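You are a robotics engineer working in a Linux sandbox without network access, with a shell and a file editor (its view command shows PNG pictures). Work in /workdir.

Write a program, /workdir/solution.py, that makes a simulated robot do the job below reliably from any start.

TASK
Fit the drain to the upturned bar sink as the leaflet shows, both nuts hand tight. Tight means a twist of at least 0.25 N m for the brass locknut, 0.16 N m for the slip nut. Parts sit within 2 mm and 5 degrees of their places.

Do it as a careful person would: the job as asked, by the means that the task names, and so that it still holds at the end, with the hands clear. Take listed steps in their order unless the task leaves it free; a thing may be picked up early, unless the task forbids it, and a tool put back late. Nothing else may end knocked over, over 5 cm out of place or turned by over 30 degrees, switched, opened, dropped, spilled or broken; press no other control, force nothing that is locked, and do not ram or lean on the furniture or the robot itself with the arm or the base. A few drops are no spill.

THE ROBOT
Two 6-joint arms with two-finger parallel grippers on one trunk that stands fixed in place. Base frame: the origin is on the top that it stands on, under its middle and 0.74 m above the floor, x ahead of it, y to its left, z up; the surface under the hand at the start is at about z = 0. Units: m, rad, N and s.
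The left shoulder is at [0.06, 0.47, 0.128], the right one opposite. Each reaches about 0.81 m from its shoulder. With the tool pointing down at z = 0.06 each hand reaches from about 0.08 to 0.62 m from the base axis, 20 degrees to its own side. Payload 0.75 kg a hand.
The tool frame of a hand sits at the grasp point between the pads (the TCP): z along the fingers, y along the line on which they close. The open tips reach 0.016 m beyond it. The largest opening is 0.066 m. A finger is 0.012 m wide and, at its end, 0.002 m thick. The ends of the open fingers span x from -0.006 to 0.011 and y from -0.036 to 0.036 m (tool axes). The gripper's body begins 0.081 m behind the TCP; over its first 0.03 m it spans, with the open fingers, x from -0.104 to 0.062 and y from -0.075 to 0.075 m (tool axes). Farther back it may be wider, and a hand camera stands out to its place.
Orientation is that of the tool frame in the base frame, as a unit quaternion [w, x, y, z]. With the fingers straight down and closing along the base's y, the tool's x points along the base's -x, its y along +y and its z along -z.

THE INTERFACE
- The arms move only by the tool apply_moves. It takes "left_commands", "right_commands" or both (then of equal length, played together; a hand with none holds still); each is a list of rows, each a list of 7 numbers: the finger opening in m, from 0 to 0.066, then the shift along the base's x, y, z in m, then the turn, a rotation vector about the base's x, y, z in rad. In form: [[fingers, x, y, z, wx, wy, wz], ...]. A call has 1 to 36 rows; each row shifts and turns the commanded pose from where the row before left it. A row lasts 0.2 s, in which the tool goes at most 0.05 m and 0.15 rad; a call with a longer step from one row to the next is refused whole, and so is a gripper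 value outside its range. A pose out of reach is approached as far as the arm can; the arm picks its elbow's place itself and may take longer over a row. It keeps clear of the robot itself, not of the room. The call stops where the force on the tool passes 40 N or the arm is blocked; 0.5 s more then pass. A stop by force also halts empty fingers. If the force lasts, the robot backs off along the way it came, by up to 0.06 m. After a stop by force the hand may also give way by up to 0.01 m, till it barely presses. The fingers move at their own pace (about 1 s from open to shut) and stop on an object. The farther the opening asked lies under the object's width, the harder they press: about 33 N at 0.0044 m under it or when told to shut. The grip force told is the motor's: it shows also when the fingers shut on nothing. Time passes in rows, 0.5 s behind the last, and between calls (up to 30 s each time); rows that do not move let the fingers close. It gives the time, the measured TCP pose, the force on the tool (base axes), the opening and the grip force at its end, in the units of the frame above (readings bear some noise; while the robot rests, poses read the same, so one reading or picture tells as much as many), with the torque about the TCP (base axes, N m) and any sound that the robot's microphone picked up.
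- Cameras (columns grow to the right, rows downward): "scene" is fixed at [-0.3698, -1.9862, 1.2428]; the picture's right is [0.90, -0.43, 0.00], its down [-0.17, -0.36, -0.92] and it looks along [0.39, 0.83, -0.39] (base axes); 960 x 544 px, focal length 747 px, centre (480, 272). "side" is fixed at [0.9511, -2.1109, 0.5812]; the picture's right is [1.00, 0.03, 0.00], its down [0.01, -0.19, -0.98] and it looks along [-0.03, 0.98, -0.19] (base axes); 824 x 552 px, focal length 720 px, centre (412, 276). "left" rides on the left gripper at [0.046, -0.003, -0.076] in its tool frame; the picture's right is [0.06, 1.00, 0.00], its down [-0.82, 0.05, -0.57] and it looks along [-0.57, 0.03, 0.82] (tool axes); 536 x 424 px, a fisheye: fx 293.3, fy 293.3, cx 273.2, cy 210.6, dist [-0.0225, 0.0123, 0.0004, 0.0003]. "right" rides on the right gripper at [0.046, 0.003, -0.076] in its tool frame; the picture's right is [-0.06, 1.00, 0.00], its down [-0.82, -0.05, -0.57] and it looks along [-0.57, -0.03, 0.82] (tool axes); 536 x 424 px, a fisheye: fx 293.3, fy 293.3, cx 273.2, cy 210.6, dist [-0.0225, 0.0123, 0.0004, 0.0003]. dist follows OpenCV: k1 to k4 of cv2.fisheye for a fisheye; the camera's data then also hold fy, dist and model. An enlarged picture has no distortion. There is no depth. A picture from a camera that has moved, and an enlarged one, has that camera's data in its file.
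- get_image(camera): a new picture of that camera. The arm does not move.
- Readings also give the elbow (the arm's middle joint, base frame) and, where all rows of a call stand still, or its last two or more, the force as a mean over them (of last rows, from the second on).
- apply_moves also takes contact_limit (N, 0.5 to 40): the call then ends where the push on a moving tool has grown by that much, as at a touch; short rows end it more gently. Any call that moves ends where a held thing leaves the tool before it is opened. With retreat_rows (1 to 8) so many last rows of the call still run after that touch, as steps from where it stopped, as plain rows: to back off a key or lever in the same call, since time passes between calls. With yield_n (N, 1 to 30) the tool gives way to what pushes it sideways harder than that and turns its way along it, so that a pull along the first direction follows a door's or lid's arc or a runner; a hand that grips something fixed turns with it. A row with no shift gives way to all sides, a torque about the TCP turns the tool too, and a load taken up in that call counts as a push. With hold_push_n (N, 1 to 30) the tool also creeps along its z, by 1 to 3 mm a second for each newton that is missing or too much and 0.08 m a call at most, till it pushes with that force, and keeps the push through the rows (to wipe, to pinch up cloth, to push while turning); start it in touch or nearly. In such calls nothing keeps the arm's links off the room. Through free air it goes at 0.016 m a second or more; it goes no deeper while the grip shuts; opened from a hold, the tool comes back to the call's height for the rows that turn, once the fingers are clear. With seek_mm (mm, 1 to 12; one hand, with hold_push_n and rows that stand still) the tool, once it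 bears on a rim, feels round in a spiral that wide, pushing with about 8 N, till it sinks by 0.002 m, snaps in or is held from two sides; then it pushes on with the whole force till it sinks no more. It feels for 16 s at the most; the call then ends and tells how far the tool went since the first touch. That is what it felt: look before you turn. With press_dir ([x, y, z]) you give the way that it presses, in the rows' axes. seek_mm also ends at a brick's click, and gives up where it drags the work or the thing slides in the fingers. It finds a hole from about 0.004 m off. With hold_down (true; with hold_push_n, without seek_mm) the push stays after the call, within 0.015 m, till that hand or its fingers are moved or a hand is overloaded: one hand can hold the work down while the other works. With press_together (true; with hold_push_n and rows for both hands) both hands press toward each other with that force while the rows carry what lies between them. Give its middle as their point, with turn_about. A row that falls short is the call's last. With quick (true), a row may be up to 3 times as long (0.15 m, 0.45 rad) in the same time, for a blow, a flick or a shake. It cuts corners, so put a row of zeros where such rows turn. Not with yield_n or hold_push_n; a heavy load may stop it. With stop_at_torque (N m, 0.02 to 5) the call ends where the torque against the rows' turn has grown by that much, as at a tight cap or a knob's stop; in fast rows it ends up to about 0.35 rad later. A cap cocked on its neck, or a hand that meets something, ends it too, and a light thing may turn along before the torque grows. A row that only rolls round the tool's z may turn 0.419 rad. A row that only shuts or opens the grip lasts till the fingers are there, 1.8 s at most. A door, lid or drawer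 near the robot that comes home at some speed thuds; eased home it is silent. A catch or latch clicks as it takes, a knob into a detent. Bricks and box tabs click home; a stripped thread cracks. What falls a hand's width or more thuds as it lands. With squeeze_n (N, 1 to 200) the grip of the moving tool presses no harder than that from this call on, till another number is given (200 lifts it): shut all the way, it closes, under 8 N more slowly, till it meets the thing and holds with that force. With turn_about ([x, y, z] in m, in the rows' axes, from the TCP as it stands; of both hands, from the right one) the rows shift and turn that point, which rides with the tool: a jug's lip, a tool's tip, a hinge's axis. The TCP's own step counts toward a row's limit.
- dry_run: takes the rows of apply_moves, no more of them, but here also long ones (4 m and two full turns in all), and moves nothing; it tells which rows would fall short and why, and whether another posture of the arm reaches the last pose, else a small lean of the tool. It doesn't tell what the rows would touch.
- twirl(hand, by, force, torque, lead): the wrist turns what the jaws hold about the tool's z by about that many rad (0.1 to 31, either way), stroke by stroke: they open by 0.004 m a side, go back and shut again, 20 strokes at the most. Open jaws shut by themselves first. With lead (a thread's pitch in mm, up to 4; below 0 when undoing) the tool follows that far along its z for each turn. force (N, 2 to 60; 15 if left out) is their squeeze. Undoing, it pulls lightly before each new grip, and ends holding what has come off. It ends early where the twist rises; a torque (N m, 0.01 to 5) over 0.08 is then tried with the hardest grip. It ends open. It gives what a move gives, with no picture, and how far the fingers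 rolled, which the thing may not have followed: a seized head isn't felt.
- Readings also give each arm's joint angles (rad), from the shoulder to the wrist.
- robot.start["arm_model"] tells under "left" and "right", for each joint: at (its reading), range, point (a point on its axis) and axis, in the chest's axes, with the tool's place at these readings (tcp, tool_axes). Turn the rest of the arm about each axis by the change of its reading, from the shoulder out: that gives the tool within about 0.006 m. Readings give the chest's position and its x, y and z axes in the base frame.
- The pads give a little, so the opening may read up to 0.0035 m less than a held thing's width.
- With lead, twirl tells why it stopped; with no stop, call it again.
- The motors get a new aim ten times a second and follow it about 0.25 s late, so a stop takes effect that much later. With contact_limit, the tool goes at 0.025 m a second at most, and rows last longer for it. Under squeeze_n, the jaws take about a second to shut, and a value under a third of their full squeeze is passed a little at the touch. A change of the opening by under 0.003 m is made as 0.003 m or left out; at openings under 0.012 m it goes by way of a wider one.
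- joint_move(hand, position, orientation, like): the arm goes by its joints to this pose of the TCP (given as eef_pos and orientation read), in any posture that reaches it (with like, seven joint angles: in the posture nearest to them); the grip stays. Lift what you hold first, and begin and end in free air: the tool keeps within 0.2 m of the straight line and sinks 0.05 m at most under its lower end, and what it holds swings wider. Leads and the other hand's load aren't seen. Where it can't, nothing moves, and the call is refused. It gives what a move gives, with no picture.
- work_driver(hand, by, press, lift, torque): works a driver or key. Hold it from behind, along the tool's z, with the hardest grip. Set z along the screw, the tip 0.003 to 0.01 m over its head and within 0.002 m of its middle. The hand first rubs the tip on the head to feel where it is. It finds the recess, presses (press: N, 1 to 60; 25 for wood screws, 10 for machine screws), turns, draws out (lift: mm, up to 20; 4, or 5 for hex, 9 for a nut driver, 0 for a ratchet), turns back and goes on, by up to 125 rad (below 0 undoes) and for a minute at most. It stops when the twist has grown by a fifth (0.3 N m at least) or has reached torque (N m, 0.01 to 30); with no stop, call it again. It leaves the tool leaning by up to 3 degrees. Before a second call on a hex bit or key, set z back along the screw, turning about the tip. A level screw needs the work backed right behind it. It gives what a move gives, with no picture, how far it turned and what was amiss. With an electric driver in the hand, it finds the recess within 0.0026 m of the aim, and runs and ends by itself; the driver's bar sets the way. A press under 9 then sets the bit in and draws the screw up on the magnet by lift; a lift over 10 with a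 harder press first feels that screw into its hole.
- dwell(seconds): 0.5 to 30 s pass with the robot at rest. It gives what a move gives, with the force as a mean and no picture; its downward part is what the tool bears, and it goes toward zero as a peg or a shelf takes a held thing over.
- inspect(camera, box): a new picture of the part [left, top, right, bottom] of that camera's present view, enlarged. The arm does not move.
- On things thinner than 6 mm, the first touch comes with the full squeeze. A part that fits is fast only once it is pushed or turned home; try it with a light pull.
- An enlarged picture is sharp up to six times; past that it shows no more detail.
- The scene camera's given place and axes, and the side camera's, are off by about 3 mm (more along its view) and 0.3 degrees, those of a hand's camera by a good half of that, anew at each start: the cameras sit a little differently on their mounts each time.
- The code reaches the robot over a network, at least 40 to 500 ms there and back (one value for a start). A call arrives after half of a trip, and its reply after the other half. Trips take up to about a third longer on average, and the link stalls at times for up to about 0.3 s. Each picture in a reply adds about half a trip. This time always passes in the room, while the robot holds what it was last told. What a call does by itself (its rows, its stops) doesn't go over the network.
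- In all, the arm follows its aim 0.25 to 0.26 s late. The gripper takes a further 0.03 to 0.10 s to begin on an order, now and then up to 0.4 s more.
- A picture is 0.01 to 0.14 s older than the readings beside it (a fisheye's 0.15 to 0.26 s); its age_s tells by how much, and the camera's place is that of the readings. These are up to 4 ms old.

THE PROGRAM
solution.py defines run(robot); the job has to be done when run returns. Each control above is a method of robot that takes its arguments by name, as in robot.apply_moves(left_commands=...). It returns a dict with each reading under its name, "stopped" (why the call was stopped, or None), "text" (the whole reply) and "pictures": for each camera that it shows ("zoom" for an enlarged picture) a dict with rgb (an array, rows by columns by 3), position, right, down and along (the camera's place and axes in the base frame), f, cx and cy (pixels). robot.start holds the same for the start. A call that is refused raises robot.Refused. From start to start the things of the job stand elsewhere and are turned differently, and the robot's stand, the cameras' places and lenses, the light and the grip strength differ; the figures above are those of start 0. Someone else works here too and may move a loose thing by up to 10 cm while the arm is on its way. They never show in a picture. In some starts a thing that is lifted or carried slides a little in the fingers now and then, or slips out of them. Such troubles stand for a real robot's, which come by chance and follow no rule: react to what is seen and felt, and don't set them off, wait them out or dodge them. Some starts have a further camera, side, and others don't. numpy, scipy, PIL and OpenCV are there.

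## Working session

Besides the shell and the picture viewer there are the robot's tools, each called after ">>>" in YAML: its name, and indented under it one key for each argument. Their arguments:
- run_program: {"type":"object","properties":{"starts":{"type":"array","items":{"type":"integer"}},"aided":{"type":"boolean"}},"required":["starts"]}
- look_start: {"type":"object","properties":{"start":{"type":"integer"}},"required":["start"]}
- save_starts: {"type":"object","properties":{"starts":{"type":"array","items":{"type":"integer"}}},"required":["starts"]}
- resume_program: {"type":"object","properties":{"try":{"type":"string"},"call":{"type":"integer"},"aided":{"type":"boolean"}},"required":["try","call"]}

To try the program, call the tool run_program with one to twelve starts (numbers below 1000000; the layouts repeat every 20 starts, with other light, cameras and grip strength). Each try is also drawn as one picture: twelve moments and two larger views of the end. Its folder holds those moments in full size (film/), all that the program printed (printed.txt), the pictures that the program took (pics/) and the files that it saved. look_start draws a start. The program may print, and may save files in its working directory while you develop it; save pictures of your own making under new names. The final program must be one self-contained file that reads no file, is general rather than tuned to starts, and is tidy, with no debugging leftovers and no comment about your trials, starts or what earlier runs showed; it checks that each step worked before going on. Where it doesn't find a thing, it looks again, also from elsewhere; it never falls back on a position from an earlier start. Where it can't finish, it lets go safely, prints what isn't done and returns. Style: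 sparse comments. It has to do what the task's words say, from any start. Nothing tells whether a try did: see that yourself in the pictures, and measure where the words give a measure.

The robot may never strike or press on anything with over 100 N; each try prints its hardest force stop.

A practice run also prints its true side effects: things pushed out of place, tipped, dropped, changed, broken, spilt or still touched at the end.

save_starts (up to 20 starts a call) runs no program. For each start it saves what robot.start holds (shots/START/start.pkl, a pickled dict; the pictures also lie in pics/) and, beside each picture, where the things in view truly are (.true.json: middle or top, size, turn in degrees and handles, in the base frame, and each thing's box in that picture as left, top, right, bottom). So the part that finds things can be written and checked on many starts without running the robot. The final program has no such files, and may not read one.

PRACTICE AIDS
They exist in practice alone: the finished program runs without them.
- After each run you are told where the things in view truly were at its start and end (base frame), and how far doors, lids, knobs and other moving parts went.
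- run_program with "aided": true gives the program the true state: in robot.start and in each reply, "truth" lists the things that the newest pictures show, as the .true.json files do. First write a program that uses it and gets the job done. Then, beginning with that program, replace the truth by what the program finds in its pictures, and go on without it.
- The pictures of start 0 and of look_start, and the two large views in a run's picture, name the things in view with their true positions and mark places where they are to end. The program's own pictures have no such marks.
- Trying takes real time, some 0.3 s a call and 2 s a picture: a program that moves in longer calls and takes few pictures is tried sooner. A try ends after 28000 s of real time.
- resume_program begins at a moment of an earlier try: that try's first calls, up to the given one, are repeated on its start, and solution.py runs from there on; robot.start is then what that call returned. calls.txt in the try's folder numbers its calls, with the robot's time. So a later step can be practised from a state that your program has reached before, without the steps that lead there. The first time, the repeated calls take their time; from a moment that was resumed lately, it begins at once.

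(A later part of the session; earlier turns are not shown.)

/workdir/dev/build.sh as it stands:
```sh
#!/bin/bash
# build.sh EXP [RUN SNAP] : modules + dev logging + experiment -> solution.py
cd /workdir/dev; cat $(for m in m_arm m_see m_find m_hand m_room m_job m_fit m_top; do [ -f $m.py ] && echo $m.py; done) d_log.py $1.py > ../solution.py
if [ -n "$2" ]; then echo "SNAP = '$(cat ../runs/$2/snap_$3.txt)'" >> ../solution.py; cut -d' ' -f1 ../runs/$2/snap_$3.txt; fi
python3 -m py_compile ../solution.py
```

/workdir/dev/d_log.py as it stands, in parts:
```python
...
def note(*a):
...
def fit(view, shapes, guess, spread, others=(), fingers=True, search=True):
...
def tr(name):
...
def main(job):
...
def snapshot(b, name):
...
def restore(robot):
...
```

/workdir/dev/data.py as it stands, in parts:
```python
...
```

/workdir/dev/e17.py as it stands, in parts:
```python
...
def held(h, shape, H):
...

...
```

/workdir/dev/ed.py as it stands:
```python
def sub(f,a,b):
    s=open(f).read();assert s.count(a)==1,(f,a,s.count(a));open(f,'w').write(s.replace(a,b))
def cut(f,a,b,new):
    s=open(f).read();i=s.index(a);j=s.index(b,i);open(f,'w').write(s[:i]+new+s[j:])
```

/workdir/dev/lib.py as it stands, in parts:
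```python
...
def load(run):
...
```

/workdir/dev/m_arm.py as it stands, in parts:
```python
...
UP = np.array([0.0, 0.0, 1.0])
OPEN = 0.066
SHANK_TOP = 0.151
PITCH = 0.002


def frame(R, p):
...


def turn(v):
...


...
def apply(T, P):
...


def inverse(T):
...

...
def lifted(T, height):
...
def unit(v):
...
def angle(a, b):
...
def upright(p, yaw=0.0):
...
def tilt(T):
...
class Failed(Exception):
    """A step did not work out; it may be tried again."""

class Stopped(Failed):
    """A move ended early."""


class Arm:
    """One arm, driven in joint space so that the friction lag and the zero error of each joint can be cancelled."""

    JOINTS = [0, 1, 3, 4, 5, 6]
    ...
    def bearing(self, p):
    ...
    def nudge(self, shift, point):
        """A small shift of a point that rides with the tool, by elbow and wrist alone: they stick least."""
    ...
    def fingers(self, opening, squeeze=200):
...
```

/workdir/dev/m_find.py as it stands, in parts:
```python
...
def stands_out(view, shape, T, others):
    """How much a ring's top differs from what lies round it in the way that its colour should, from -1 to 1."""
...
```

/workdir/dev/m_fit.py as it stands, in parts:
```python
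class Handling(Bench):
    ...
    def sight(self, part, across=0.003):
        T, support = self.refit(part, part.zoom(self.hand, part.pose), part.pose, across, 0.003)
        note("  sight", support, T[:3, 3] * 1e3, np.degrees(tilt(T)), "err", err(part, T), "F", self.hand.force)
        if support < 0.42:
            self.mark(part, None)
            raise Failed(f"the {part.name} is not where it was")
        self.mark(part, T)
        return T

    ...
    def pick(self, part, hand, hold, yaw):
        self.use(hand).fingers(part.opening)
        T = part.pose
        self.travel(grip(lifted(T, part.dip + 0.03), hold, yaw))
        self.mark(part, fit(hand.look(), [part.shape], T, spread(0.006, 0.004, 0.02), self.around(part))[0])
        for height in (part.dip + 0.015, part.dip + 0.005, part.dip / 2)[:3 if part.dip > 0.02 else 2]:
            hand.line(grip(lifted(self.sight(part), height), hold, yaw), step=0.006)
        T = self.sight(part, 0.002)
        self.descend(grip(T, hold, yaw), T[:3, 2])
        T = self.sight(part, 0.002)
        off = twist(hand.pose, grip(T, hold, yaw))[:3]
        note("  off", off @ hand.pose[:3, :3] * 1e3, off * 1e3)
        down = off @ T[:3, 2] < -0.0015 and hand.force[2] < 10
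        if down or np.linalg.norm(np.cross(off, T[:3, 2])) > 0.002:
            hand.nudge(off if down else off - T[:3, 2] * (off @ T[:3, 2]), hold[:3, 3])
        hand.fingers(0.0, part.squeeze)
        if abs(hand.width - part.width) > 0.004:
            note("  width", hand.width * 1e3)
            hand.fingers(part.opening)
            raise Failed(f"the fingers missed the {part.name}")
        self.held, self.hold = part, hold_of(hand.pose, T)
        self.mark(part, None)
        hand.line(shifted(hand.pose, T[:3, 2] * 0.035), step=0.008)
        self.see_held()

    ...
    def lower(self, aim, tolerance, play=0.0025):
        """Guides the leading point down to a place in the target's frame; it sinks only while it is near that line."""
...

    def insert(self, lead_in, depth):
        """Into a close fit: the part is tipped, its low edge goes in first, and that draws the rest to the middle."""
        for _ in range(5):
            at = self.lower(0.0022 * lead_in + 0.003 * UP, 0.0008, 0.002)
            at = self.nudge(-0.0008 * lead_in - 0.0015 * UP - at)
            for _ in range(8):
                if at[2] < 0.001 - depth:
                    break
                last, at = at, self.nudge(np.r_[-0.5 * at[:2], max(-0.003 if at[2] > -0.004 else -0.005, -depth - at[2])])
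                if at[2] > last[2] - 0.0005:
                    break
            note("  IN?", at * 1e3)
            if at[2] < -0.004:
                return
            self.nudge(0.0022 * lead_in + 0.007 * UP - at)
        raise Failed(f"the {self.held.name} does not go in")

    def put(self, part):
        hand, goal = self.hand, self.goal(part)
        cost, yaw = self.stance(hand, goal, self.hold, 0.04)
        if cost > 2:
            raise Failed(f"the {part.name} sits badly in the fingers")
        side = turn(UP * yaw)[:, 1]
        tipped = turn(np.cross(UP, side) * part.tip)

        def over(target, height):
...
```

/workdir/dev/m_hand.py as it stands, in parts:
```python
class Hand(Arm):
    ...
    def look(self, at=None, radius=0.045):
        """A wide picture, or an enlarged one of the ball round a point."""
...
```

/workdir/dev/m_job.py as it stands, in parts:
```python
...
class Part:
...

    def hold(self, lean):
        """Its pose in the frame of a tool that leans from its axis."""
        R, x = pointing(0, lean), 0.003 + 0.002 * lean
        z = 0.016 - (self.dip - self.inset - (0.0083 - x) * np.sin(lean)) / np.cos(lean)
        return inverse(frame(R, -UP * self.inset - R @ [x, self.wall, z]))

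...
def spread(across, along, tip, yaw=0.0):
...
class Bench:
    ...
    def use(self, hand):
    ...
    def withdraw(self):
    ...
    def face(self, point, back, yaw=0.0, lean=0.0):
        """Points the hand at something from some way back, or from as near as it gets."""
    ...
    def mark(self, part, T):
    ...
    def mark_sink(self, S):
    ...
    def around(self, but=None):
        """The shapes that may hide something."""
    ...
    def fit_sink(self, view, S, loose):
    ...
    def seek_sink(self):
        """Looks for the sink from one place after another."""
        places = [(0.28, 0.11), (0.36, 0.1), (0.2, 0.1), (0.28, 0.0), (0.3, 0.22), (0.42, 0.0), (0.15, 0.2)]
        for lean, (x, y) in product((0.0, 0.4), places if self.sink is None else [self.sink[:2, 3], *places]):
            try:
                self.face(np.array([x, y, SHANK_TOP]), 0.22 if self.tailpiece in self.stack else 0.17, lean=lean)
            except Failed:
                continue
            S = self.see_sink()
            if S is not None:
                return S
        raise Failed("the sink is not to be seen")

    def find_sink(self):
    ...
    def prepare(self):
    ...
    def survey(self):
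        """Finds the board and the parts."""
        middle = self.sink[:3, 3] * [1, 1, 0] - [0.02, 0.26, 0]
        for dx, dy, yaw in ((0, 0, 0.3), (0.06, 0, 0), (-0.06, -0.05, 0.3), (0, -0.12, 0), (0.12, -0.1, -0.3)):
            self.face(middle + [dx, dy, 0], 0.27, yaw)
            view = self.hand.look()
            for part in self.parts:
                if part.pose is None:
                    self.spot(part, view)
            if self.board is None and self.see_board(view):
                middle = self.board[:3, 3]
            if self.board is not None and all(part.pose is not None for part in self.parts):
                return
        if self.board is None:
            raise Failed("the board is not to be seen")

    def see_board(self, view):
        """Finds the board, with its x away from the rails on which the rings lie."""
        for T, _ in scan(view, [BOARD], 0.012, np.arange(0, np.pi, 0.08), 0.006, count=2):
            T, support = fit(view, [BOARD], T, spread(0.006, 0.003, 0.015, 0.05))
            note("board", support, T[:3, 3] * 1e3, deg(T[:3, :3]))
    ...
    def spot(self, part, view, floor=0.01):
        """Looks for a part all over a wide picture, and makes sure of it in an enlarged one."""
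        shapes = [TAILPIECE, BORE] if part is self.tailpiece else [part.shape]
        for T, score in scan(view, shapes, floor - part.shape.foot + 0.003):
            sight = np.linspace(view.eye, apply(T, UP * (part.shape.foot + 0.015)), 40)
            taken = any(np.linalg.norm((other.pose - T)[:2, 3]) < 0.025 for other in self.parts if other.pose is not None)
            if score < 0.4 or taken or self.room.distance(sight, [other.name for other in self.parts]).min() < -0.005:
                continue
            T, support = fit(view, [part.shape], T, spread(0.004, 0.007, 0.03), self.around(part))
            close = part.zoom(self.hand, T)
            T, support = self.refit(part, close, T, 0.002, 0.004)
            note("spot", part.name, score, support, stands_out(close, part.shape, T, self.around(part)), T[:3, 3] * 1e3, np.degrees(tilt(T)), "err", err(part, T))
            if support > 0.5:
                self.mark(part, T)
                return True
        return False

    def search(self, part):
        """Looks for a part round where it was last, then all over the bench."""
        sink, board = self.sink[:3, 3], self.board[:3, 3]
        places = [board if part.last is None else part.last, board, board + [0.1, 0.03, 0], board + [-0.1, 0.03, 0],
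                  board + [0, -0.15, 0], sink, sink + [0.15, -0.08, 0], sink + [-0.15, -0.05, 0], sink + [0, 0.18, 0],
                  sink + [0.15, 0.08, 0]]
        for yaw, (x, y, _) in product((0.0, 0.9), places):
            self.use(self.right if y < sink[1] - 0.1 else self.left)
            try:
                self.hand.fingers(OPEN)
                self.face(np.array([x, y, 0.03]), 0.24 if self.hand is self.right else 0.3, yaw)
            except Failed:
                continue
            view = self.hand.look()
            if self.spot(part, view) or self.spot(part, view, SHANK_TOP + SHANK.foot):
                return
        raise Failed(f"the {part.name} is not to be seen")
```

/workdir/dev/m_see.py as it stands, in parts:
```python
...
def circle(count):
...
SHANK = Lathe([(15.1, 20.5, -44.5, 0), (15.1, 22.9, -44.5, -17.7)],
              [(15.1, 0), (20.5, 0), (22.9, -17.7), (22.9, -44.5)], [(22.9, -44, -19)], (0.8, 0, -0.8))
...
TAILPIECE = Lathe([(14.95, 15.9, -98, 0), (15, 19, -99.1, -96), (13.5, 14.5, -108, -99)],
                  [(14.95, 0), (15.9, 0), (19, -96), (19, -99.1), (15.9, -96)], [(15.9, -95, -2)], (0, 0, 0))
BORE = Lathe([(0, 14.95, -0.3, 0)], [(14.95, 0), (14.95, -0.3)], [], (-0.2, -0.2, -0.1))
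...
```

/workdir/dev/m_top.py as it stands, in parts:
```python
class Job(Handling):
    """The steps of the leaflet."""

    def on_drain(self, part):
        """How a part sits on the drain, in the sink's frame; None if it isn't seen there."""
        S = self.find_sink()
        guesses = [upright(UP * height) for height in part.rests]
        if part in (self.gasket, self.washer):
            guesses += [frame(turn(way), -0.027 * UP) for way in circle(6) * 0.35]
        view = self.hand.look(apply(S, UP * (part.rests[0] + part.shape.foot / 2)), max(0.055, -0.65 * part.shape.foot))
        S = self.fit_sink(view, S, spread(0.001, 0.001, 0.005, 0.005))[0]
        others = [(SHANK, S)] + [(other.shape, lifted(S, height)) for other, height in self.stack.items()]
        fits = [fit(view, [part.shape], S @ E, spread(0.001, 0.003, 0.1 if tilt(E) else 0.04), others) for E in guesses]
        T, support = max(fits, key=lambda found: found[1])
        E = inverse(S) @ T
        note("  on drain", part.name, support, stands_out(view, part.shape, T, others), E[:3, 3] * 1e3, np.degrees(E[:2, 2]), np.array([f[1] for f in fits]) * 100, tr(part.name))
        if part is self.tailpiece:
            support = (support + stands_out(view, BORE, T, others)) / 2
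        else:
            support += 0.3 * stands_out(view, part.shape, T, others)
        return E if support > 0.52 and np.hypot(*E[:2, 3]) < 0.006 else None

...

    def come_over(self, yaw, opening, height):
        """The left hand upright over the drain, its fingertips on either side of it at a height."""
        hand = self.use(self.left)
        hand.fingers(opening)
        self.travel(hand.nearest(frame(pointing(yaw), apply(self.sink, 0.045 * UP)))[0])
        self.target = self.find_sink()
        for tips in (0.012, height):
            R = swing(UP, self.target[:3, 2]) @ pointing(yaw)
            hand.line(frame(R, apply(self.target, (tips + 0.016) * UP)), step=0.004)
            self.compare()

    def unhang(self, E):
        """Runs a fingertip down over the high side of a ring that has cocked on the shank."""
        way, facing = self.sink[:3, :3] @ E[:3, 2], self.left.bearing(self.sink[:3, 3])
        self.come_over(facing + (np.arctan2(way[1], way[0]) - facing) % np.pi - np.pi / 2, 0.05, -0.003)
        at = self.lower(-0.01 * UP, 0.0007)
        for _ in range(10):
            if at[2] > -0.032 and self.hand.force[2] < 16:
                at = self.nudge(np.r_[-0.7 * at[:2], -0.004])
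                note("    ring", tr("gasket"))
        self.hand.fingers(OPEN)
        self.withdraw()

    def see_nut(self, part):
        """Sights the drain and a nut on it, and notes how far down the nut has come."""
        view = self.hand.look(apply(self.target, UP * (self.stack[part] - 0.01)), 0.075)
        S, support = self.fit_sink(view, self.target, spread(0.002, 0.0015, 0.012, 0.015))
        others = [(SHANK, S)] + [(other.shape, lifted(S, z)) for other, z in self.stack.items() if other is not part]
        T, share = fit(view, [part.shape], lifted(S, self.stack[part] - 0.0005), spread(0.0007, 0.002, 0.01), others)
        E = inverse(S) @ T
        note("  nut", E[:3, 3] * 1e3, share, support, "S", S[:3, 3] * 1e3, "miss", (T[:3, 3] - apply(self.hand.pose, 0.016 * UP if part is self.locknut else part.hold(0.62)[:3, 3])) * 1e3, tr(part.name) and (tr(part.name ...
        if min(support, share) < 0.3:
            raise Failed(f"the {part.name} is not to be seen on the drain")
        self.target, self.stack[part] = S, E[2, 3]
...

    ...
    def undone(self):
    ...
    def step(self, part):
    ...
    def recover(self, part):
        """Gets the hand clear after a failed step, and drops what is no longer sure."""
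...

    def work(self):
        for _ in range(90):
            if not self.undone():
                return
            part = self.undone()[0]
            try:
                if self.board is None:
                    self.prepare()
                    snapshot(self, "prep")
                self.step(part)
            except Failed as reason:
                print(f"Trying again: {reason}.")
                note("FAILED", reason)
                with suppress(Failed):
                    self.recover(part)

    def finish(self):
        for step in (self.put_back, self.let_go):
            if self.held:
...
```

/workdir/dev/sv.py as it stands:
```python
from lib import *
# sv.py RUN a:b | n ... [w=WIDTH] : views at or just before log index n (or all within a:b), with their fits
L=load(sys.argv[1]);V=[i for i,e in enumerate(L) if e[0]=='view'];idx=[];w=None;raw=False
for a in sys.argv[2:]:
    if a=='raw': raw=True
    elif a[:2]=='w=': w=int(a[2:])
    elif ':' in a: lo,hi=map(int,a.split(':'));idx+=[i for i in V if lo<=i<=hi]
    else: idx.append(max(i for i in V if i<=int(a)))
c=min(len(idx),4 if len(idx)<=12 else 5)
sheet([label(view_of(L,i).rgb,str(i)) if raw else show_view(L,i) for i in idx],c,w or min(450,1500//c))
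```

View /workdir/pics/m.png

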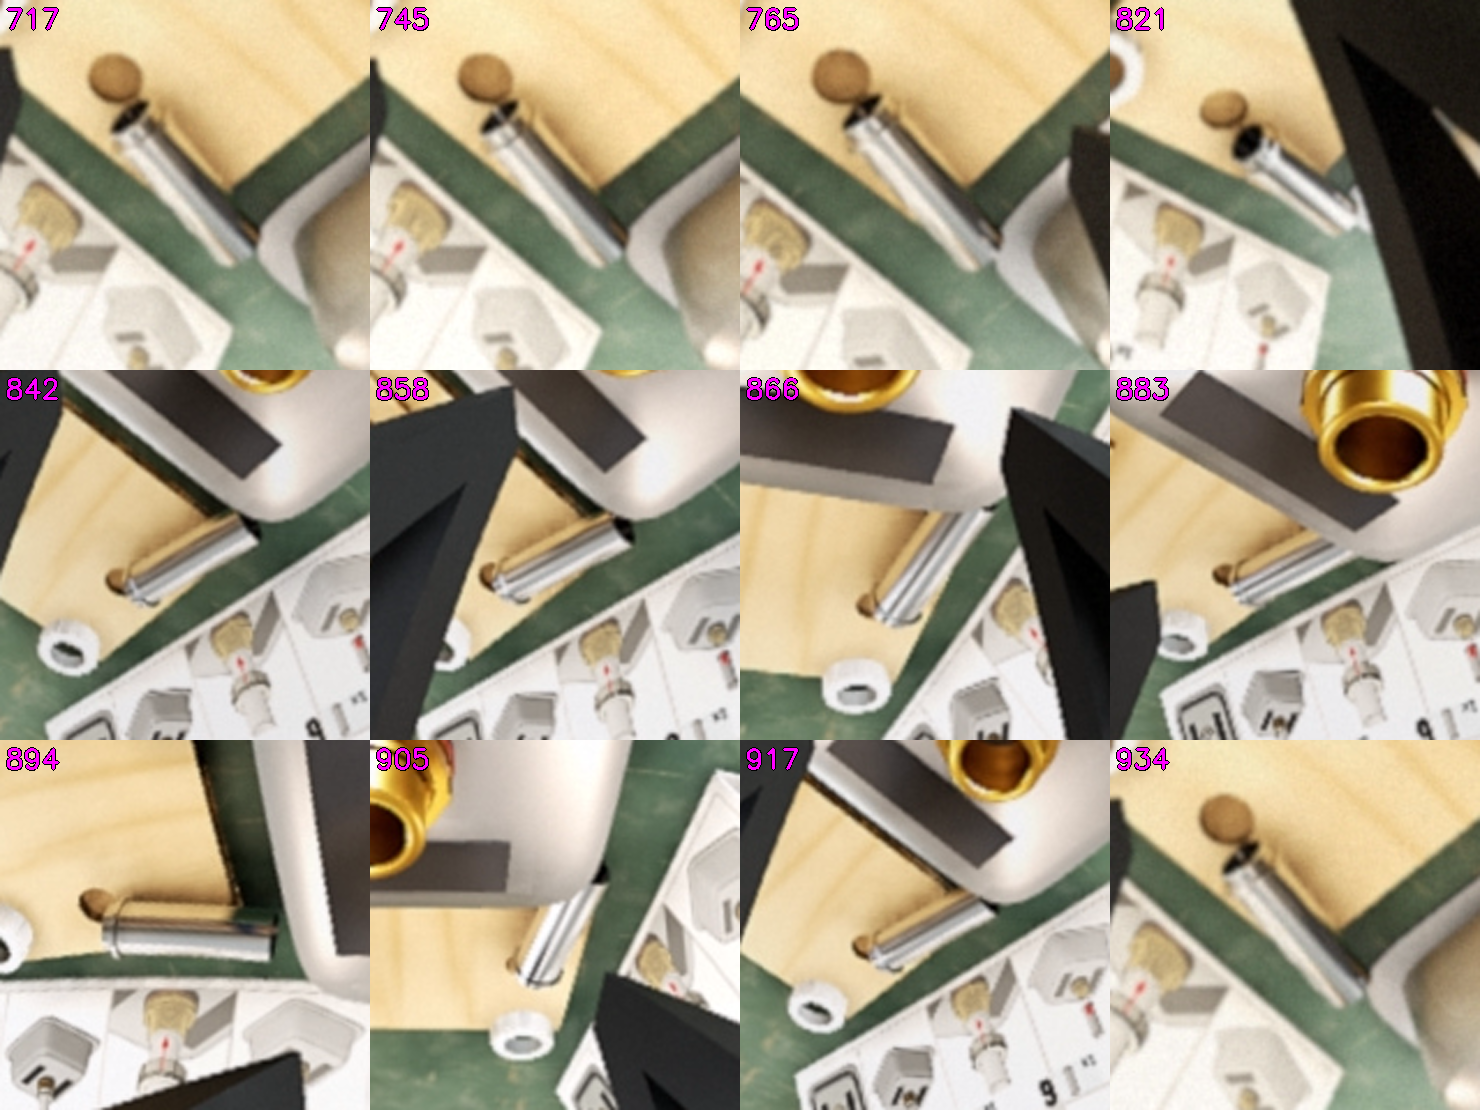

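```bash
cd /workdir/dev; python3 - <<'E'
from ed import *
sub('m_arm.py','''class Stopped(Failed):
    """A move ended early."""
''','''class Stopped(Failed):
    """A move ended early."""


class Lost(Failed):
    """A whole search found nothing."""
''')
sub('m_arm.py','PITCH = 0.002\n','')
sub('m_job.py','''    def hold(self, lean):''','''    def stands_out(self, view, T, others):
        """The tailpiece mirrors what is round it, so it is told by its dark mouth."""
        return stands_out(view, BORE if self.shape is TAILPIECE else self.shape, T, others)

    def hold(self, lean):''')
sub('m_job.py','raise Failed("the sink is not to be seen")','raise Lost("the sink is not to be seen")')
sub('m_job.py','raise Failed(f"the {part.name} is not to be seen")','raise Lost(f"the {part.name} is not to be seen")')
sub('m_job.py','''            if self.board is not None and all(part.pose is not None for part in self.parts):
                return
        if self.board is None:
            raise Failed("the board is not to be seen")
''','''            if self.board is not None and all(part.pose is not None for part in self.parts):
                return
        if self.board is None:
            raise Lost("the board is not to be seen")
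        for part in self.parts:
            if part.pose is None:
                with suppress(Lost):
                    self.search(part)
''')
sub('m_job.py','''score, support, stands_out(close, part.shape, T, self.around(part)), T''','''score, support, part.stands_out(close, T, self.around(part)), T''')
sub('m_job.py','''            if support > 0.5:
                self.mark(part, T)''','''            if support > 0.3 and support + part.stands_out(close, T, self.around(part)) > 1.05:
                self.mark(part, T)''')
sub('m_fit.py','if support < 0.42:','if support < 0.32:')
sub('m_fit.py','''            hand.fingers(part.opening)
            raise Failed(f"the fingers missed''','''            hand.fingers(part.opening)
            self.mark(part, None)
            raise Failed(f"the fingers missed''')
cut('m_fit.py','    def insert(self','    def put(self','''    def skew(self):
        return angle((self.hand.pose @ self.hold)[:3, 2], self.target[:3, 2])

    def insert(self, lead_in, depth):
        """Into a close fit: the part is tipped, its low edge goes in first, and that draws the rest to the middle."""
        for _ in range(5):
            at = self.lower(0.0022 * lead_in + 0.003 * UP, 0.0008, 0.002)
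            at = self.nudge(-0.0008 * lead_in - 0.0015 * UP - at)
            for _ in range(8):
                if at[2] < 0.001 - depth or self.skew() > 0.22:
                    break
                last, at = at, self.nudge(np.r_[-0.5 * at[:2], max(-0.003 if at[2] > -0.004 else -0.005, -depth - at[2])])
                if at[2] > last[2] - 0.0005:
                    break
            note("  IN?", self.skew(), at * 1e3)
            if at[2] + 0.0165 * self.skew() < -0.0018:
                return
            self.nudge(0.0022 * lead_in + 0.007 * UP - at)
            if self.skew() > 0.18:
                break
        raise Failed(f"the {self.held.name} does not go in")

''')
cut('m_top.py','    def on_drain(self','    def come_over','''    def postures(self, part):
        """The ways in which a part may come to rest on the drain, in groups that one picture shows."""
        def cocked(height):
            return [frame(turn(way), height * UP) for way in circle(6) * 0.37]

        flat = [upright(height * UP) for height in part.rests]
        if part in (self.gasket, self.washer):
            return [flat + cocked(-0.027) + cocked(-0.01)]
        return [flat, [upright(0.103 * UP)] + cocked(0.098)] if part is self.slip_nut else [flat]

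    def on_drain(self, part, guesses):
        """How a part sits on the drain, in the sink's frame; None if it isn't seen there."""
        S = self.find_sink()
        view = self.hand.look(apply(S @ guesses[0], UP * part.shape.foot / 2), max(0.055, -0.65 * part.shape.foot))
        if guesses[0][2, 3] + part.shape.foot < 0.01:
            S = self.fit_sink(view, S, spread(0.001, 0.001, 0.005, 0.005))[0]
        others = [(SHANK, S)] + [(other.shape, lifted(S, height)) for other, height in self.stack.items()]
        fits = [fit(view, [part.shape], S @ E, spread(0.0015, 0.003, 0.1) if tilt(E) else spread(0.001, 0.003, 0.04), others)
                for E in guesses]
        T, support = max(fits, key=lambda found: found[1])
        E, shows = inverse(S) @ T, part.stands_out(view, T, others)
        note("  on drain", part.name, support, shows, E[:3, 3] * 1e3, np.degrees(E[:2, 2]), np.array([f[1] for f in fits]) * 100, tr(part.name))
        score = (support + shows) / 2 if part is self.tailpiece else support + 0.3 * shows
        return E if score > 0.52 and np.hypot(*E[:2, 3]) < 0.009 else None

    def settle(self, part):
        """Checks whether a part is on the drain, and helps it down where it has caught."""
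        self.use(self.left if part.seat else self.hand).fingers(OPEN)
        for guesses, yaw in product(self.postures(part), (0.0, 0.9, -0.9)):
            middle = max(0, guesses[0][2, 3] + part.shape.foot / 2)
            self.face(apply(self.sink, UP * middle), 0.11, yaw, 0.7 if 0 < middle < 0.02 else 0.55)
            E = self.on_drain(part, guesses)
            if E is not None:
                break
        else:
            return False
        if part in (self.gasket, self.washer) and (tilt(E) > 0.1 or E[2, 3] > part.rests[0] + 0.004):
            self.unhang(E)
        elif part is self.slip_nut and E[2, 3] > 0.05:
            self.mark(part, self.sink @ E)
        else:
            self.stack[part] = E[2, 3] if part.seat else part.rests[0]
            self.mark_sink(self.sink)
            self.misses = 0
            snapshot(self, part.name[:4] + "_on")
        return True

''')
cut('m_top.py','    def unhang(self','    def see_nut','''    def unhang(self, E):
        """Runs a fingertip down over the high side of a ring that has cocked on the shank, drawing it off its ledge."""
        high, facing = -unit(E[:3, 2] * [1, 1, 0]), self.left.bearing(self.sink[:3, 3])
        way = self.sink[:3, :3] @ high
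        self.come_over(facing + (np.arctan2(way[1], way[0]) - facing) % np.pi - np.pi / 2, 0.051, -0.003)
        at = self.lower(-0.01 * UP - 0.0008 * high, 0.0007)
        for _ in range(12):
            if at[2] > -0.032 and self.hand.force[2] < 16:
                aside = high * np.interp(at[2], [-0.019, -0.014], [0.0016, -0.0008])
                at = self.nudge(np.r_[0.8 * (aside - at)[:2], -0.003])
                note("    ring", tr("gasket"))
        self.withdraw()

''')
cut('m_top.py','    def work(self','    def finish','''    def work(self):
        patience = dict.fromkeys(self.parts, 36)
        while self.undone() and patience[self.undone()[0]] > 0:
            part = self.undone()[0]
            patience[part] -= 1
            try:
                if self.board is None:
                    self.prepare()
                    snapshot(self, "prep")
                self.step(part)
            except Failed as reason:
                print(f"Trying again: {reason}.")
                note("FAILED", reason)
                patience[part] -= 10 * isinstance(reason, Lost)
                with suppress(Failed):
                    self.recover(part)

''')
sub('m_top.py','0.7 if 0 < middle < 0.02 else 0.55','0.7 if self.tailpiece in self.stack and middle < 0.02 else 0.55')
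E
grep -n "rests" m_job.py | head; ./build.sh full 059_start23 slip_down
```

```text
7:    rests: tuple  # heights over the shank's top at which its own top may come to rest, the proper one first
120:        others += [(part.shape, lifted(S, part.rests[0])) for part in self.parts if self.unchecked(part)]
716
```

>>> resume_program:
  try: "059_start23"
  call: 716
  aided: true

```text
start 23: the program ran to its end; ended at 1517 s after 448 calls; force stops 1, the hardest at 47 N; side effects: none; picture: runs/066_start23/film.png
truly, at the start (base frame, m): drain gasket middle [0.194, -0.105, 0.023], turned -78.0 degrees; friction washer middle [0.213, -0.199, 0.022], turned -78.0 degrees; flanged tailpiece middle [0.373, -0.116, 0.058], turned -78.0 degrees; brass locknut middle [0.372, -0.044, 0.019], turned 84.0 degrees; slip nut middle [0.314, -0.216, 0.022], turned 168.0 degrees; drain parts board middle [0.285, -0.135, 0.01], turned -78.0 degrees; sink drain leaflet middle [0.546, -0.107, 0.133], turned -91.0 degrees; upturned bar sink middle [0.302, 0.14, 0.076], turned -90.0 degrees; screen panel middle [0.81, 0.37, 0.149], turned -90.0 degrees
truly, at the end (base frame, m): drain gasket middle [0.285, 0.09, 0.108], turned -53.0 degrees; friction washer middle [0.285, 0.09, 0.112], turned -36.0 degrees; flanged tailpiece middle [0.38, -0.148, 0.058], turned -76.0 degrees; brass locknut middle [0.333, -0.136, 0.019], turned 83.0 degrees; slip nut middle [0.287, -0.065, 0.037], turned 42.0 degrees; drain parts board middle [0.289, -0.154, 0.01], turned -85.0 degrees; upturned bar sink middle [0.284, 0.09, 0.076], turned -88.0 degrees
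Trying again: the slip nut has slipped out.
Trying again: the slip nut is not to be seen.
Trying again: the slip nut is not to be seen.
Trying again: the slip nut is not to be seen.
Trying again: the slip nut is not to be seen.
Not done: the slip nut is not fitted.
real 676 cpu 108 pictures 263
```

```bash
cd /workdir/runs; head -12 066_start23/trace.txt | cut -c1-200; grep -E "STOP|FAILED" 066_start23/trace.txt | cut -c1-200; wc -l 059_start23/calls.txt; sed -n '1,3p;714,718p' 059_start23/calls.txt | cut -c1-160; ls 066_start23 066_start23/film
```

```text
[717 L1 923s] FAILED the slip nut has slipped out
[722 L15 927s] spot slip nut 0.52 0.25 -0.34 [-31.6 364.9 134. ] 0.77 err (array([-318.5,  429.8,   87.9]), 87)
[723 L24 927s] spot slip nut 0.43 0.52 -0.00 [431.9 685.3 126. ] 29.64 err (array([145. , 745.8,  81. ]), 87)
[729 L39 942s] spot slip nut 0.42 0.21 -0.35 [ 400.7 -226.9  136.6] 0.64 err (array([ 113.7, -161.9,   90.5]), 87)
[730 L48 942s] spot slip nut 0.42 0.21 -0.16 [ 467.8 -253.4  110.3] 2.27 err (array([ 180.5, -188.4,   64.2]), 87)
[734 L61 948s] spot slip nut 0.42 0.09 -0.34 [302.1 -96.8 137.8] 0.37 err (array([ 15.1, -31.8,  91.6]), 87)
[738 L74 953s] spot slip nut 0.52 0.21 -0.51 [ 43.7 -62.8 148.2] 2.54 err (array([-243.7,    2.3,  102.1]), 87)
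[739 L83 953s] spot slip nut 0.44 0.20 -0.09 [ 455.4 -235.5  114.6] 1.63 err (array([ 168.6, -170.3,   68.4]), 87)
[743 L96 959s] spot slip nut 0.63 0.11 0.16 [ 183.6 -105.7   38.3] 1.57 err (array([-103.6,  -40.5,   -7.8]), 87)
[744 L105 959s] spot slip nut 0.43 0.12 -0.15 [ 187.1 -135.5   37.7] 0.64 err (array([-99.8, -70.6,  -8.5]), 87)
[745 L114 959s] spot slip nut 0.42 0.09 -0.10 [383.7 -88.5  39.6] 0.21 err (array([ 96.7, -23.6,  -6.6]), 87)
[760 L141 989s] spot slip nut 0.46 0.22 -0.54 [279.4 -59.  135.7] 0.30 err (array([-7.5,  6. , 89.5]), 87)
[717 L1 923s] FAILED the slip nut has slipped out
[813 L394 1054s] STOP stopped in row 5 (left hand): the force on the tool passed its limit at 47 N (the readings are from after the stop); the commanded pose is now the measured one
[824 L439 1072s] FAILED the slip nut is not to be seen
[936 L955 1218s] FAILED the slip nut is not to be seen
[1047 L1462 1365s] FAILED the slip nut is not to be seen
[1161 L1996 1512s] FAILED the slip nut is not to be seen
4640 059_start23/calls.txt
1 0.2 s get_image
2 3.3 s apply_moves
3 3.5 s get_image
714 993.3 s inspect
715 995.1 s apply_moves
716 995.4 s inspect
717 997.7 s apply_moves
718 1000.0 s apply_moves
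066_start23:
calls.txt
film
film.png
log.pkl
pics
printed.txt
solution.py
trace.txt

066_start23/film:
00_107s.png
01_136s.png
02_191s.png
03_240s.png
04_297s.png
05_371s.png
06_515s.png
07_636s.png
08_783s.png
09_965s.png
10_1325s.png
11_1517s.png
```

View /workdir/runs/066_start23/film.png

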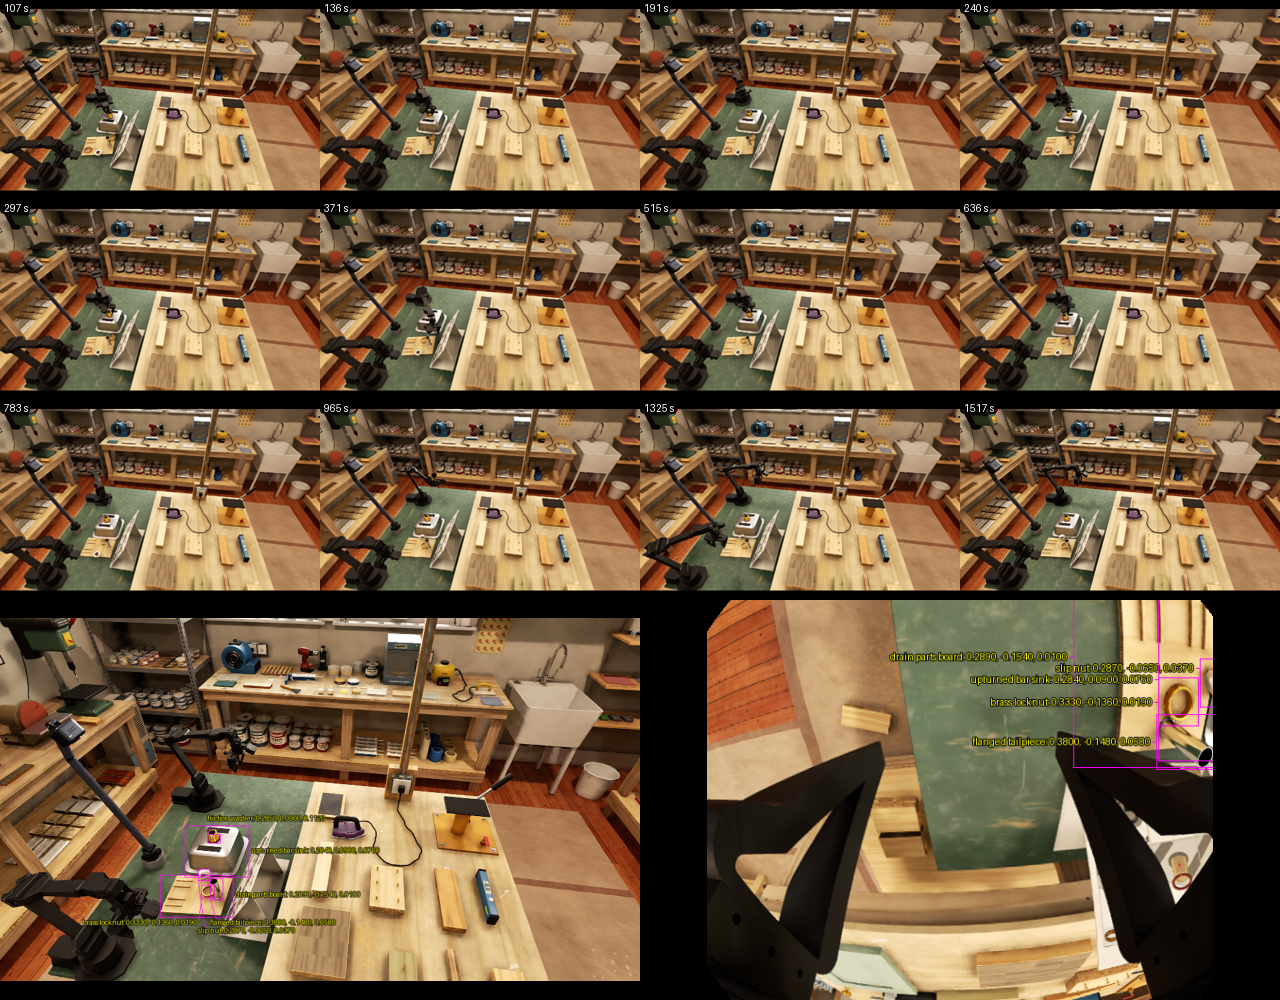

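```bash
cd /workdir/dev; python3 - <<'E'
from lib import *
L=load('066_start23')
np.set_printoptions(precision=3)
for i,e in enumerate(L[:420]):
    if e[0]=='call' and i>340 and e[1]=='apply_moves':
        r=e[3];k=[x for x in e[2] if 'commands' in x][0];h=k.split('_')[0]
        print(i,h,len(e[2][k]),r[h+'_eef_pos'],r[h+'_joint angles'],r[h+'_force'],r[h+'_elbow'],r['right_eef_pos'],(r['stopped'] or '')[:60])
E
grep -B6 -A3 "STOP" ../runs/066_start23/trace.txt | cut -c1-160
```

```text
351 left 1 [0.2102, 0.055, 0.2404] [1.407, 0.625, 0.0, 0.721, -0.518, 2.196, -0.817] [-1.8, 12.7, -3.7] [0.0972, 0.2491, 0.3368] [0.292, -0.4583, 0.2828] 
352 left 30 [0.213, 0.0543, 0.2355] [1.388, 0.632, 0.0, 0.712, -0.48, 2.194, -0.826] [-1.9, 15.0, -5.2] [0.1009, 0.248, 0.3351] [0.2919, -0.4583, 0.2828] 
391 left 1 [0.2135, 0.0536, 0.2353] [1.388, 0.635, 0.0, 0.707, -0.478, 2.192, -0.826] [-1.0, 11.2, -3.4] [0.1011, 0.248, 0.3342] [0.2915, -0.4584, 0.2828] 
392 left 30 [0.1603, -0.0392, 0.1661] [1.157, 1.026, 0.0, 0.265, 0.737, 2.142, -0.991] [-3.2, 7.4, 0.2] [0.1761, 0.207, 0.2331] [0.2912, -0.4584, 0.2829] 
393 left 13 [0.1019, -0.0161, 0.1112] [1.171, 0.85, 0.0, 0.976, 0.922, 1.899, -1.47] [-5.2, 11.8, -1.5] [0.1632, 0.2259, 0.281] [0.2911, -0.4583, 0.283] stopped in row 5 (left hand): the force on the tool passed i
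394 left 1 [0.1022, -0.0162, 0.111] [1.171, 0.852, 0.0, 0.974, 0.918, 1.899, -1.468] [-2.3, 5.6, 1.4] [0.1632, 0.2259, 0.281] [0.2911, -0.4583, 0.283] 
395 left 30 [0.2134, 0.192, 0.3066] [0.895, -0.014, 0.0, 1.36, 0.297, 1.963, 0.344] [6.4, -7.7, 5.3] [0.095, 0.4269, 0.429] [0.2911, -0.4584, 0.2832] 
396 left 14 [0.2362, 0.3047, 0.3283] [0.77, -0.361, 0.0, 1.599, -0.021, 1.862, 1.103] [4.5, -4.6, 5.4] [0.0239, 0.5048, 0.4299] [0.2911, -0.4585, 0.2832] 
[802 L342 1038s] spot slip nut 0.40 0.09 -0.08 [ 186.2 -103.5   42.3] 1.80 err (array([-100.8,  -38.2,   -3.8]), 87)
[803 L351 1038s] spot slip nut 0.46 0.33 0.28 [293.6  90.2 137.5] 6.46 err (array([  7.6, 155.6,  91.4]), 87)
[807 L364 1043s] spot slip nut 0.47 0.06 0.01 [ 225.9 -256.1   32.1] 0.26 err (array([ -61.1, -191.2,  -14.1]), 87)
[808 L373 1043s] spot slip nut 0.46 0.28 0.39 [295.1  91.  136.4] 2.92 err (array([  7.7, 155.7,  90.3]), 87)
[809 L382 1043s] spot slip nut 0.42 0.16 0.08 [259.2 -11.2 127.1] 1.57 err (array([-28. ,  53.6,  80.9]), 87)
[810 L391 1043s] spot slip nut 0.42 0.34 -0.33 [ 66.3  12.4 138.8] 26.51 err (array([-218.6,   73.9,   93.6]), 87)
[813 L394 1054s] STOP stopped in row 5 (left hand): the force on the tool passed its limit at 47 N (the readings are from after the stop); the commanded pose is
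[818 L408 1065s] spot slip nut 0.47 0.30 -0.49 [ 329.1 -107.1   40.9] 1.56 err (array([ 42.3, -42.3,  -5.2]), 87)
[819 L417 1065s] spot slip nut 0.54 0.37 -0.55 [294.3  -5.8 129.1] 15.23 err (array([ 6.1, 57.1, 83.2]), 87)
[820 L426 1065s] spot slip nut 0.44 0.28 -0.74 [274.2 107.9 128.8] 2.26 err (array([-12.6, 172.6,  82.7]), 87)
```

```bash
cd /workdir/dev; cat > e34.py <<'E'


def job(robot):
    b = restore(robot)
    note('state', [tr(p.name) for p in b.parts])
    real = Job.insert
    for off in ([0.003, 0.0], [-0.002, 0.003]):
        def bad(self, lead_in, depth):
            self.lower(np.r_[off, 0.002], 0.0008)
        Job.insert = bad
        if b.slip_nut.pose is None or b.slip_nut in b.stack: break
        b.step(b.slip_nut); b.step(b.slip_nut)
        Job.insert = real
        try: b.step(b.slip_nut)
        except Failed as e: note('FAILED', e)
        print('after bad drop', tr('nut'), b.slip_nut.pose is not None, b.slip_nut in b.stack)
    for k in range(6):
        if b.slip_nut in b.stack: break
        try: b.step(b.slip_nut)
        except Failed as e: note('FAILED', e); print(e); b.recover(b.slip_nut)
    print(b.slip_nut in b.stack, tr('nut'), tr('tailpiece'))
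run = main(job)
E
./build.sh e34 059_start13 tail_on
```

```text
315
```

>>> resume_program:
  try: "059_start13"
  call: 315
  aided: true

```text
start 13: the program ran to its end; ended at 574 s after 152 calls; force stops 0; side effects: sink slip nut is still touched; picture: runs/067_start13/film.png
truly, at the start (base frame, m): drain gasket middle [0.261, -0.074, 0.023], turned -86.0 degrees; friction washer middle [0.268, -0.17, 0.022], turned -86.0 degrees; flanged tailpiece middle [0.437, -0.11, 0.058], turned -86.0 degrees; brass locknut middle [0.359, -0.067, 0.019], turned -86.0 degrees; slip nut middle [0.394, -0.194, 0.022], turned 92.0 degrees; upturned bar sink middle [0.352, 0.14, 0.076], turned -90.0 degrees; drain parts board middle [0.348, -0.116, 0.01], turned -86.0 degrees; sink drain leaflet middle [0.605, -0.097, 0.133], turned -87.0 degrees
truly, at the end (base frame, m): drain gasket middle [0.351, 0.139, 0.107], turned -52.0 degrees; friction washer middle [0.353, 0.139, 0.111], turned -51.0 degrees; flanged tailpiece middle [0.337, 0.153, 0.201], turned -79.0 degrees; brass locknut middle [0.352, 0.14, 0.119], turned -77.0 degrees; slip nut middle [0.324, 0.164, 0.247], turned 63.0 degrees; upturned bar sink middle [0.352, 0.14, 0.076], turned -90.0 degrees; drain parts board middle [0.347, -0.116, 0.01], turned -86.0 degrees; sink drain leaflet middle [0.605, -0.097, 0.133], turned -87.0 degrees
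after bad drop ([0.351, 0.14, 0.241], [0.22, 0.262], 20) True False
FAILED the drain is not to be seen
real 193 cpu 10 pictures 68
```

```bash
cd /workdir/runs; r=$(ls -d 067*); grep -v -E "\] sink|  rel" $r/trace.txt | cut -c1-210 | head -70
```

```text
[315 L0 0s] state [([0.351, 0.139, 0.107], [0.105, 0.11], 0), ([0.353, 0.139, 0.111], [0.11, 0.113], 0), ([0.352, 0.14, 0.119], [0.113, 0.126], 0), ([0.352, 0.14, 0.197], [0.143, 0.251], 0), ([0.394, -0.194, 0.
[315 L0 0s] plan slip nut 2.73 right 57.30 74.79
[315 L0 0s] relay 0.27 0.14 [337.5 -52.4  30.3]
[320 L9 432s]   sight 0.80 [ 389.5 -191.5   29.2] 0.21 err (array([-4.5,  2.5, -1.9]), 0) F [-5.8 -5.7  1.2]
[322 L13 433s]   sight 0.78 [ 389.4 -191.4   29.1] 0.24 err (array([-4.7,  2.6, -2. ]), 0) F [-0.4  2.1  3.3]
[324 L17 434s]   sight 0.74 [ 389.2 -191.6   29.3] 0.29 err (array([-4.8,  2.4, -1.9]), 0) F [0.2 1.1 4. ]
[328 L21 439s]   down [-1.1 -0.4 -0.7] [ 0.2 -1.   3.2]
[329 L24 439s]   sight 0.76 [ 389.3 -191.6   29.2] 0.10 err (array([-4.7,  2.4, -2. ]), 0) F [ 0.2 -1.   3.2]
[329 L24 439s]   off [1.2 0.1 0.5] [-1.  -0.7 -0.5]
[332 L29 443s]   held 0.66 [ 4.9 -0.1  1. ] [-0.   0.1] 49.40
[337 L34 452s]   down [ 2.1 -0.7  0.7] [1.3 1.7 3. ]
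[344 L45 465s]   sight 0.77 [333.1 -52.6  30.9] 0.39 err (array([-7.9,  0.4, -0.2]), 0) F [ 0.9 -2.   3.3]
[346 L49 467s]   sight 0.80 [333.  -52.7  31.2] 0.37 err (array([-8. ,  0.3,  0. ]), 0) F [-1.1  2.5  1.7]
[348 L53 468s]   sight 0.75 [333.2 -52.4  30.9] 0.42 err (array([-7.8,  0.6, -0.3]), 0) F [ 1.9 -6.9  2.5]
[353 L58 474s]   down [ 0.7 -4.2  1.5] [ 1.7 -5.7  3.6]
[354 L61 474s]   sight 0.77 [332.8 -52.4  30.7] 0.57 err (array([-8.2,  0.6, -0.5]), 0) F [ 1.7 -5.7  3.6]
[354 L61 474s]   off [-4.9 -1.  -0.6] [ 1.3 -4.6  1.4]
[358 L67 478s]   held 0.68 [ 1.5  0.1 -0.6] [-11.8  -0.4] 49.80
[360 L71 483s]   held 0.62 [ 1.5  0.1 -0.7] [-12.   -0.8] 49.80
[363 L79 485s] SNAP slip_over 363
[386 L138 501s] SNAP slip_down 386
[393 L153 509s]   on drain slip nut 0.22 0.11 [ 0.  -0.3  9.7] [-1.7  2.3] [18.5 21.9] ([0.351, 0.14, 0.241], [0.22, 0.262], 20)
[397 L165 513s]   on drain slip nut 0.21 0.05 [-0.3  0.5 11.1] [ 0.3 -0.4] [20.7 19.9] ([0.351, 0.14, 0.241], [0.22, 0.262], 20)
[401 L177 519s]   on drain slip nut 0.20 0.48 [ 0.9 -0.   8.9] [0.5 0.9] [17.3 19.8] ([0.351, 0.14, 0.241], [0.22, 0.262], 20)
[405 L193 523s]   on drain slip nut 0.47 0.54 [ 2.4 -0.5 98.6] [19.9 -0.1] [ 9.9 47.1 45.5 45.  18.7 12.1 17.1] ([0.351, 0.14, 0.241], [0.22, 0.262], 20)
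[405 L193 523s] plan slip nut 0.20 left 11.46 -49.07
[409 L206 529s]   sight 0.61 [346.2 140.  250. ] 20.16 err (array([-7.9, -0.1,  0.4]), 20) F [-8.4  8.1 -5.7]
[411 L215 531s]   sight 0.60 [345.4 140.8 249.9] 20.13 err (array([-8.7,  0.7,  0.3]), 20) F [12.3 -9.1  6.8]
[413 L224 532s]   sight 0.59 [345.4 140.8 249.9] 20.04 err (array([-8.7,  0.8,  0.3]), 20) F [11.3 -9.8  7.5]
[417 L228 538s]   down [-0.1 -0.1 -0.3] [ 10.8 -10.    5.7]
[418 L236 538s]   sight 0.59 [345.5 140.9 249.8] 20.12 err (array([-8.6,  0.9,  0.2]), 20) F [ 10.8 -10.    5.7]
[418 L236 538s]   off [-0.7 -0.   0.7] [ 0.3 -0.6 -0.7]
[421 L241 541s]   held 0.67 [1.3 0.2 2.6] [-11.3   0. ] 49.80
[423 L245 544s]   held 0.62 [1.3 0.2 2.6] [-11.3  -0.1] 49.80
[426 L253 546s] SNAP slip_over 426
```

```bash
cd /workdir/runs; r=$(ls -d 067*); sed -n '/423 L245/,$p' $r/trace.txt | cut -c1-210; cd ../dev; python3 sv.py 067_start13 238 243 249 256 270 290 320 400 w=375
```

```text
[423 L245 544s]   held 0.62 [1.3 0.2 2.6] [-11.3  -0.1] 49.80
[425 L252 544s]   rel [-2.4  1.4 35.2] [5.6 4.1] 0.65 0.75 H [1.9 0.2 5.4] S [343.9 140.9 250.3] [0.2 0.1] F [ 9.4 -8.4  6.3]
[426 L253 546s] SNAP slip_over 426
[427 L257 546s]   rel [-0.2  0.9 28.2] [5.1 4.6] 0.66 0.80 H [1.8 0.2 5.4] S [343.9 140.7 250.5] [0.2 0.1] F [ 7.5 -7.2  6.4]
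[429 L262 547s]   rel [-3.1  3.7 28. ] [5.7 3.8] 0.64 0.75 H [1.8 0.2 5.3] S [344.  140.6 250.1] [0.3 0.1] F [ 5.5 -6.7  1.6]
[431 L267 549s]   rel [-1.7  3.3 22.2] [5.4 3.9] 0.67 0.75 H [1.8 0.2 5.3] S [344.2 140.8 250.4] [0.3 0.1] F [ 7.2 -7.5  5.7]
[433 L272 551s]   rel [-2.   3.8 16.6] [5.5 3.9] 0.68 0.73 H [1.8 0.2 5.3] S [344.1 140.6 250.1] [0.3 0.2] F [ 7.1 -6.9  3.4]
[435 L277 552s]   rel [-2.9  2.3 11.7] [6. 4.] 0.68 0.79 H [1.8 0.2 5.4] S [344.1 140.9 250.4] [0.2 0.1] F [ 7.3 -7.1  5.4]
[437 L282 554s]   rel [-1.2  4.3  4.4] [6.2 3.9] 0.71 0.77 H [1.8 0.2 5.4] S [343.8 140.9 250.6] [0.2 0.1] F [ 6.7 -6.9  3.6]
[439 L287 556s]   rel [-1.2  4.3  2.8] [6.5 4.7] 0.66 0.77 H [1.9 0.2 5.4] S [342.9 140.  250.7] [ 0.7 -0.4] F [ 4.1 -3.4  0.8]
[441 L292 557s]   rel [-1.4  3.6  2.9] [7.  5.2] 0.69 0.81 H [1.9 0.2 5.4] S [342.3 139.4 250.9] [ 0.8 -0.8] F [ 6.8 -5.3  4.4]
[443 L297 558s]   rel [-1.3  3.6  2.9] [7.  5.2] 0.67 0.78 H [1.9 0.2 5.4] S [342.1 139.4 250.9] [ 0.8 -0.9] F [ 5.4 -5.2  3.9]
[445 L302 559s]   rel [-0.7  1.4  2.6] [8.2 4.7] 0.70 0.82 H [1.9 0.2 5.3] S [340.7 140.5 251.1] [ 0.2 -1.7] F [ 7.  -5.9  5.4]
[447 L307 561s]   rel [-0.5  1.2  2.1] [9.2 4.1] 0.68 0.80 H [1.8 0.2 5.4] S [339.2 141.4 251.3] [-0.3 -2.5] F [ 6.6 -6.   4. ]
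[449 L312 562s]   rel [-0.5  0.8  1.4] [11.1  2. ] 0.68 0.75 H [1.8 0.2 5.3] S [337.  144.2 251.5] [-1.7 -3.8] F [ 3.7 -4.8  1.1]
[451 L317 563s]   rel [-0.4  0.7  0.4] [12.9 -0.3] 0.62 0.80 H [1.8 0.2 5.4] S [334.7 147.2 251.9] [-3.3 -5. ] F [ 2.  -1.1 -2.2]
[453 L322 565s]   rel [-0.3  0.6 -0.4] [13.8 -1.2] 0.67 0.82 H [1.9 0.2 5.4] S [333.7 148.2 252.2] [-4.  -5.6] F [ 6.1 -6.6  2.8]
[455 L328 566s]   rel [-0.2  0.5 -0.9] [15.7 -3.8] 0.54 0.83 H [1.9 0.2 5.4] S [331.1 151.2 252.1] [-5.8 -7. ] F [ 4.9 -5.   2.3]
[457 L334 567s]   rel [ 0.2  0.9 -1.3] [16.3 -5.8] 0.54 0.79 H [1.9 0.2 5.4] S [328.9 154.4 252. ] [-6.8 -7.1] F [ 2.6 -0.8 -0.3]
[459 L340 569s]   rel [ 0.5  0.3 -2. ] [16.4 -6.6] 0.53 0.81 H [1.9 0.2 5.4] S [326.9 156.4 251.9] [-7.2 -6.9] F [ 7.1 -6.8  4.3]
[461 L346 570s]   rel [ 1.3 -0.1 -2. ] [16.9 -7.4] 0.54 0.67 H [1.8 0.2 5.5] S [324.1 159.2 251.5] [-7.4 -6.8] F [ 5.2 -5.5  2.6]
[463 L351 572s]   rel [1.6 0.5 3.9] [17.4 -8.2] 0.70 0.49 H [1.8 0.2 5.4] S [320.3 160.8 250.3] [-7.5 -6.6] F [-0.5  2.5 -4.4]
[465 L356 574s]   rel [-1.3  0.2  5.3] [18.4 -8.9] 0.66 0.15 H [1.9 0.2 5.4] S [319.  163.3 248.6] [-7.4 -6.7] F [ 3.5 -3.9  1.5]
```

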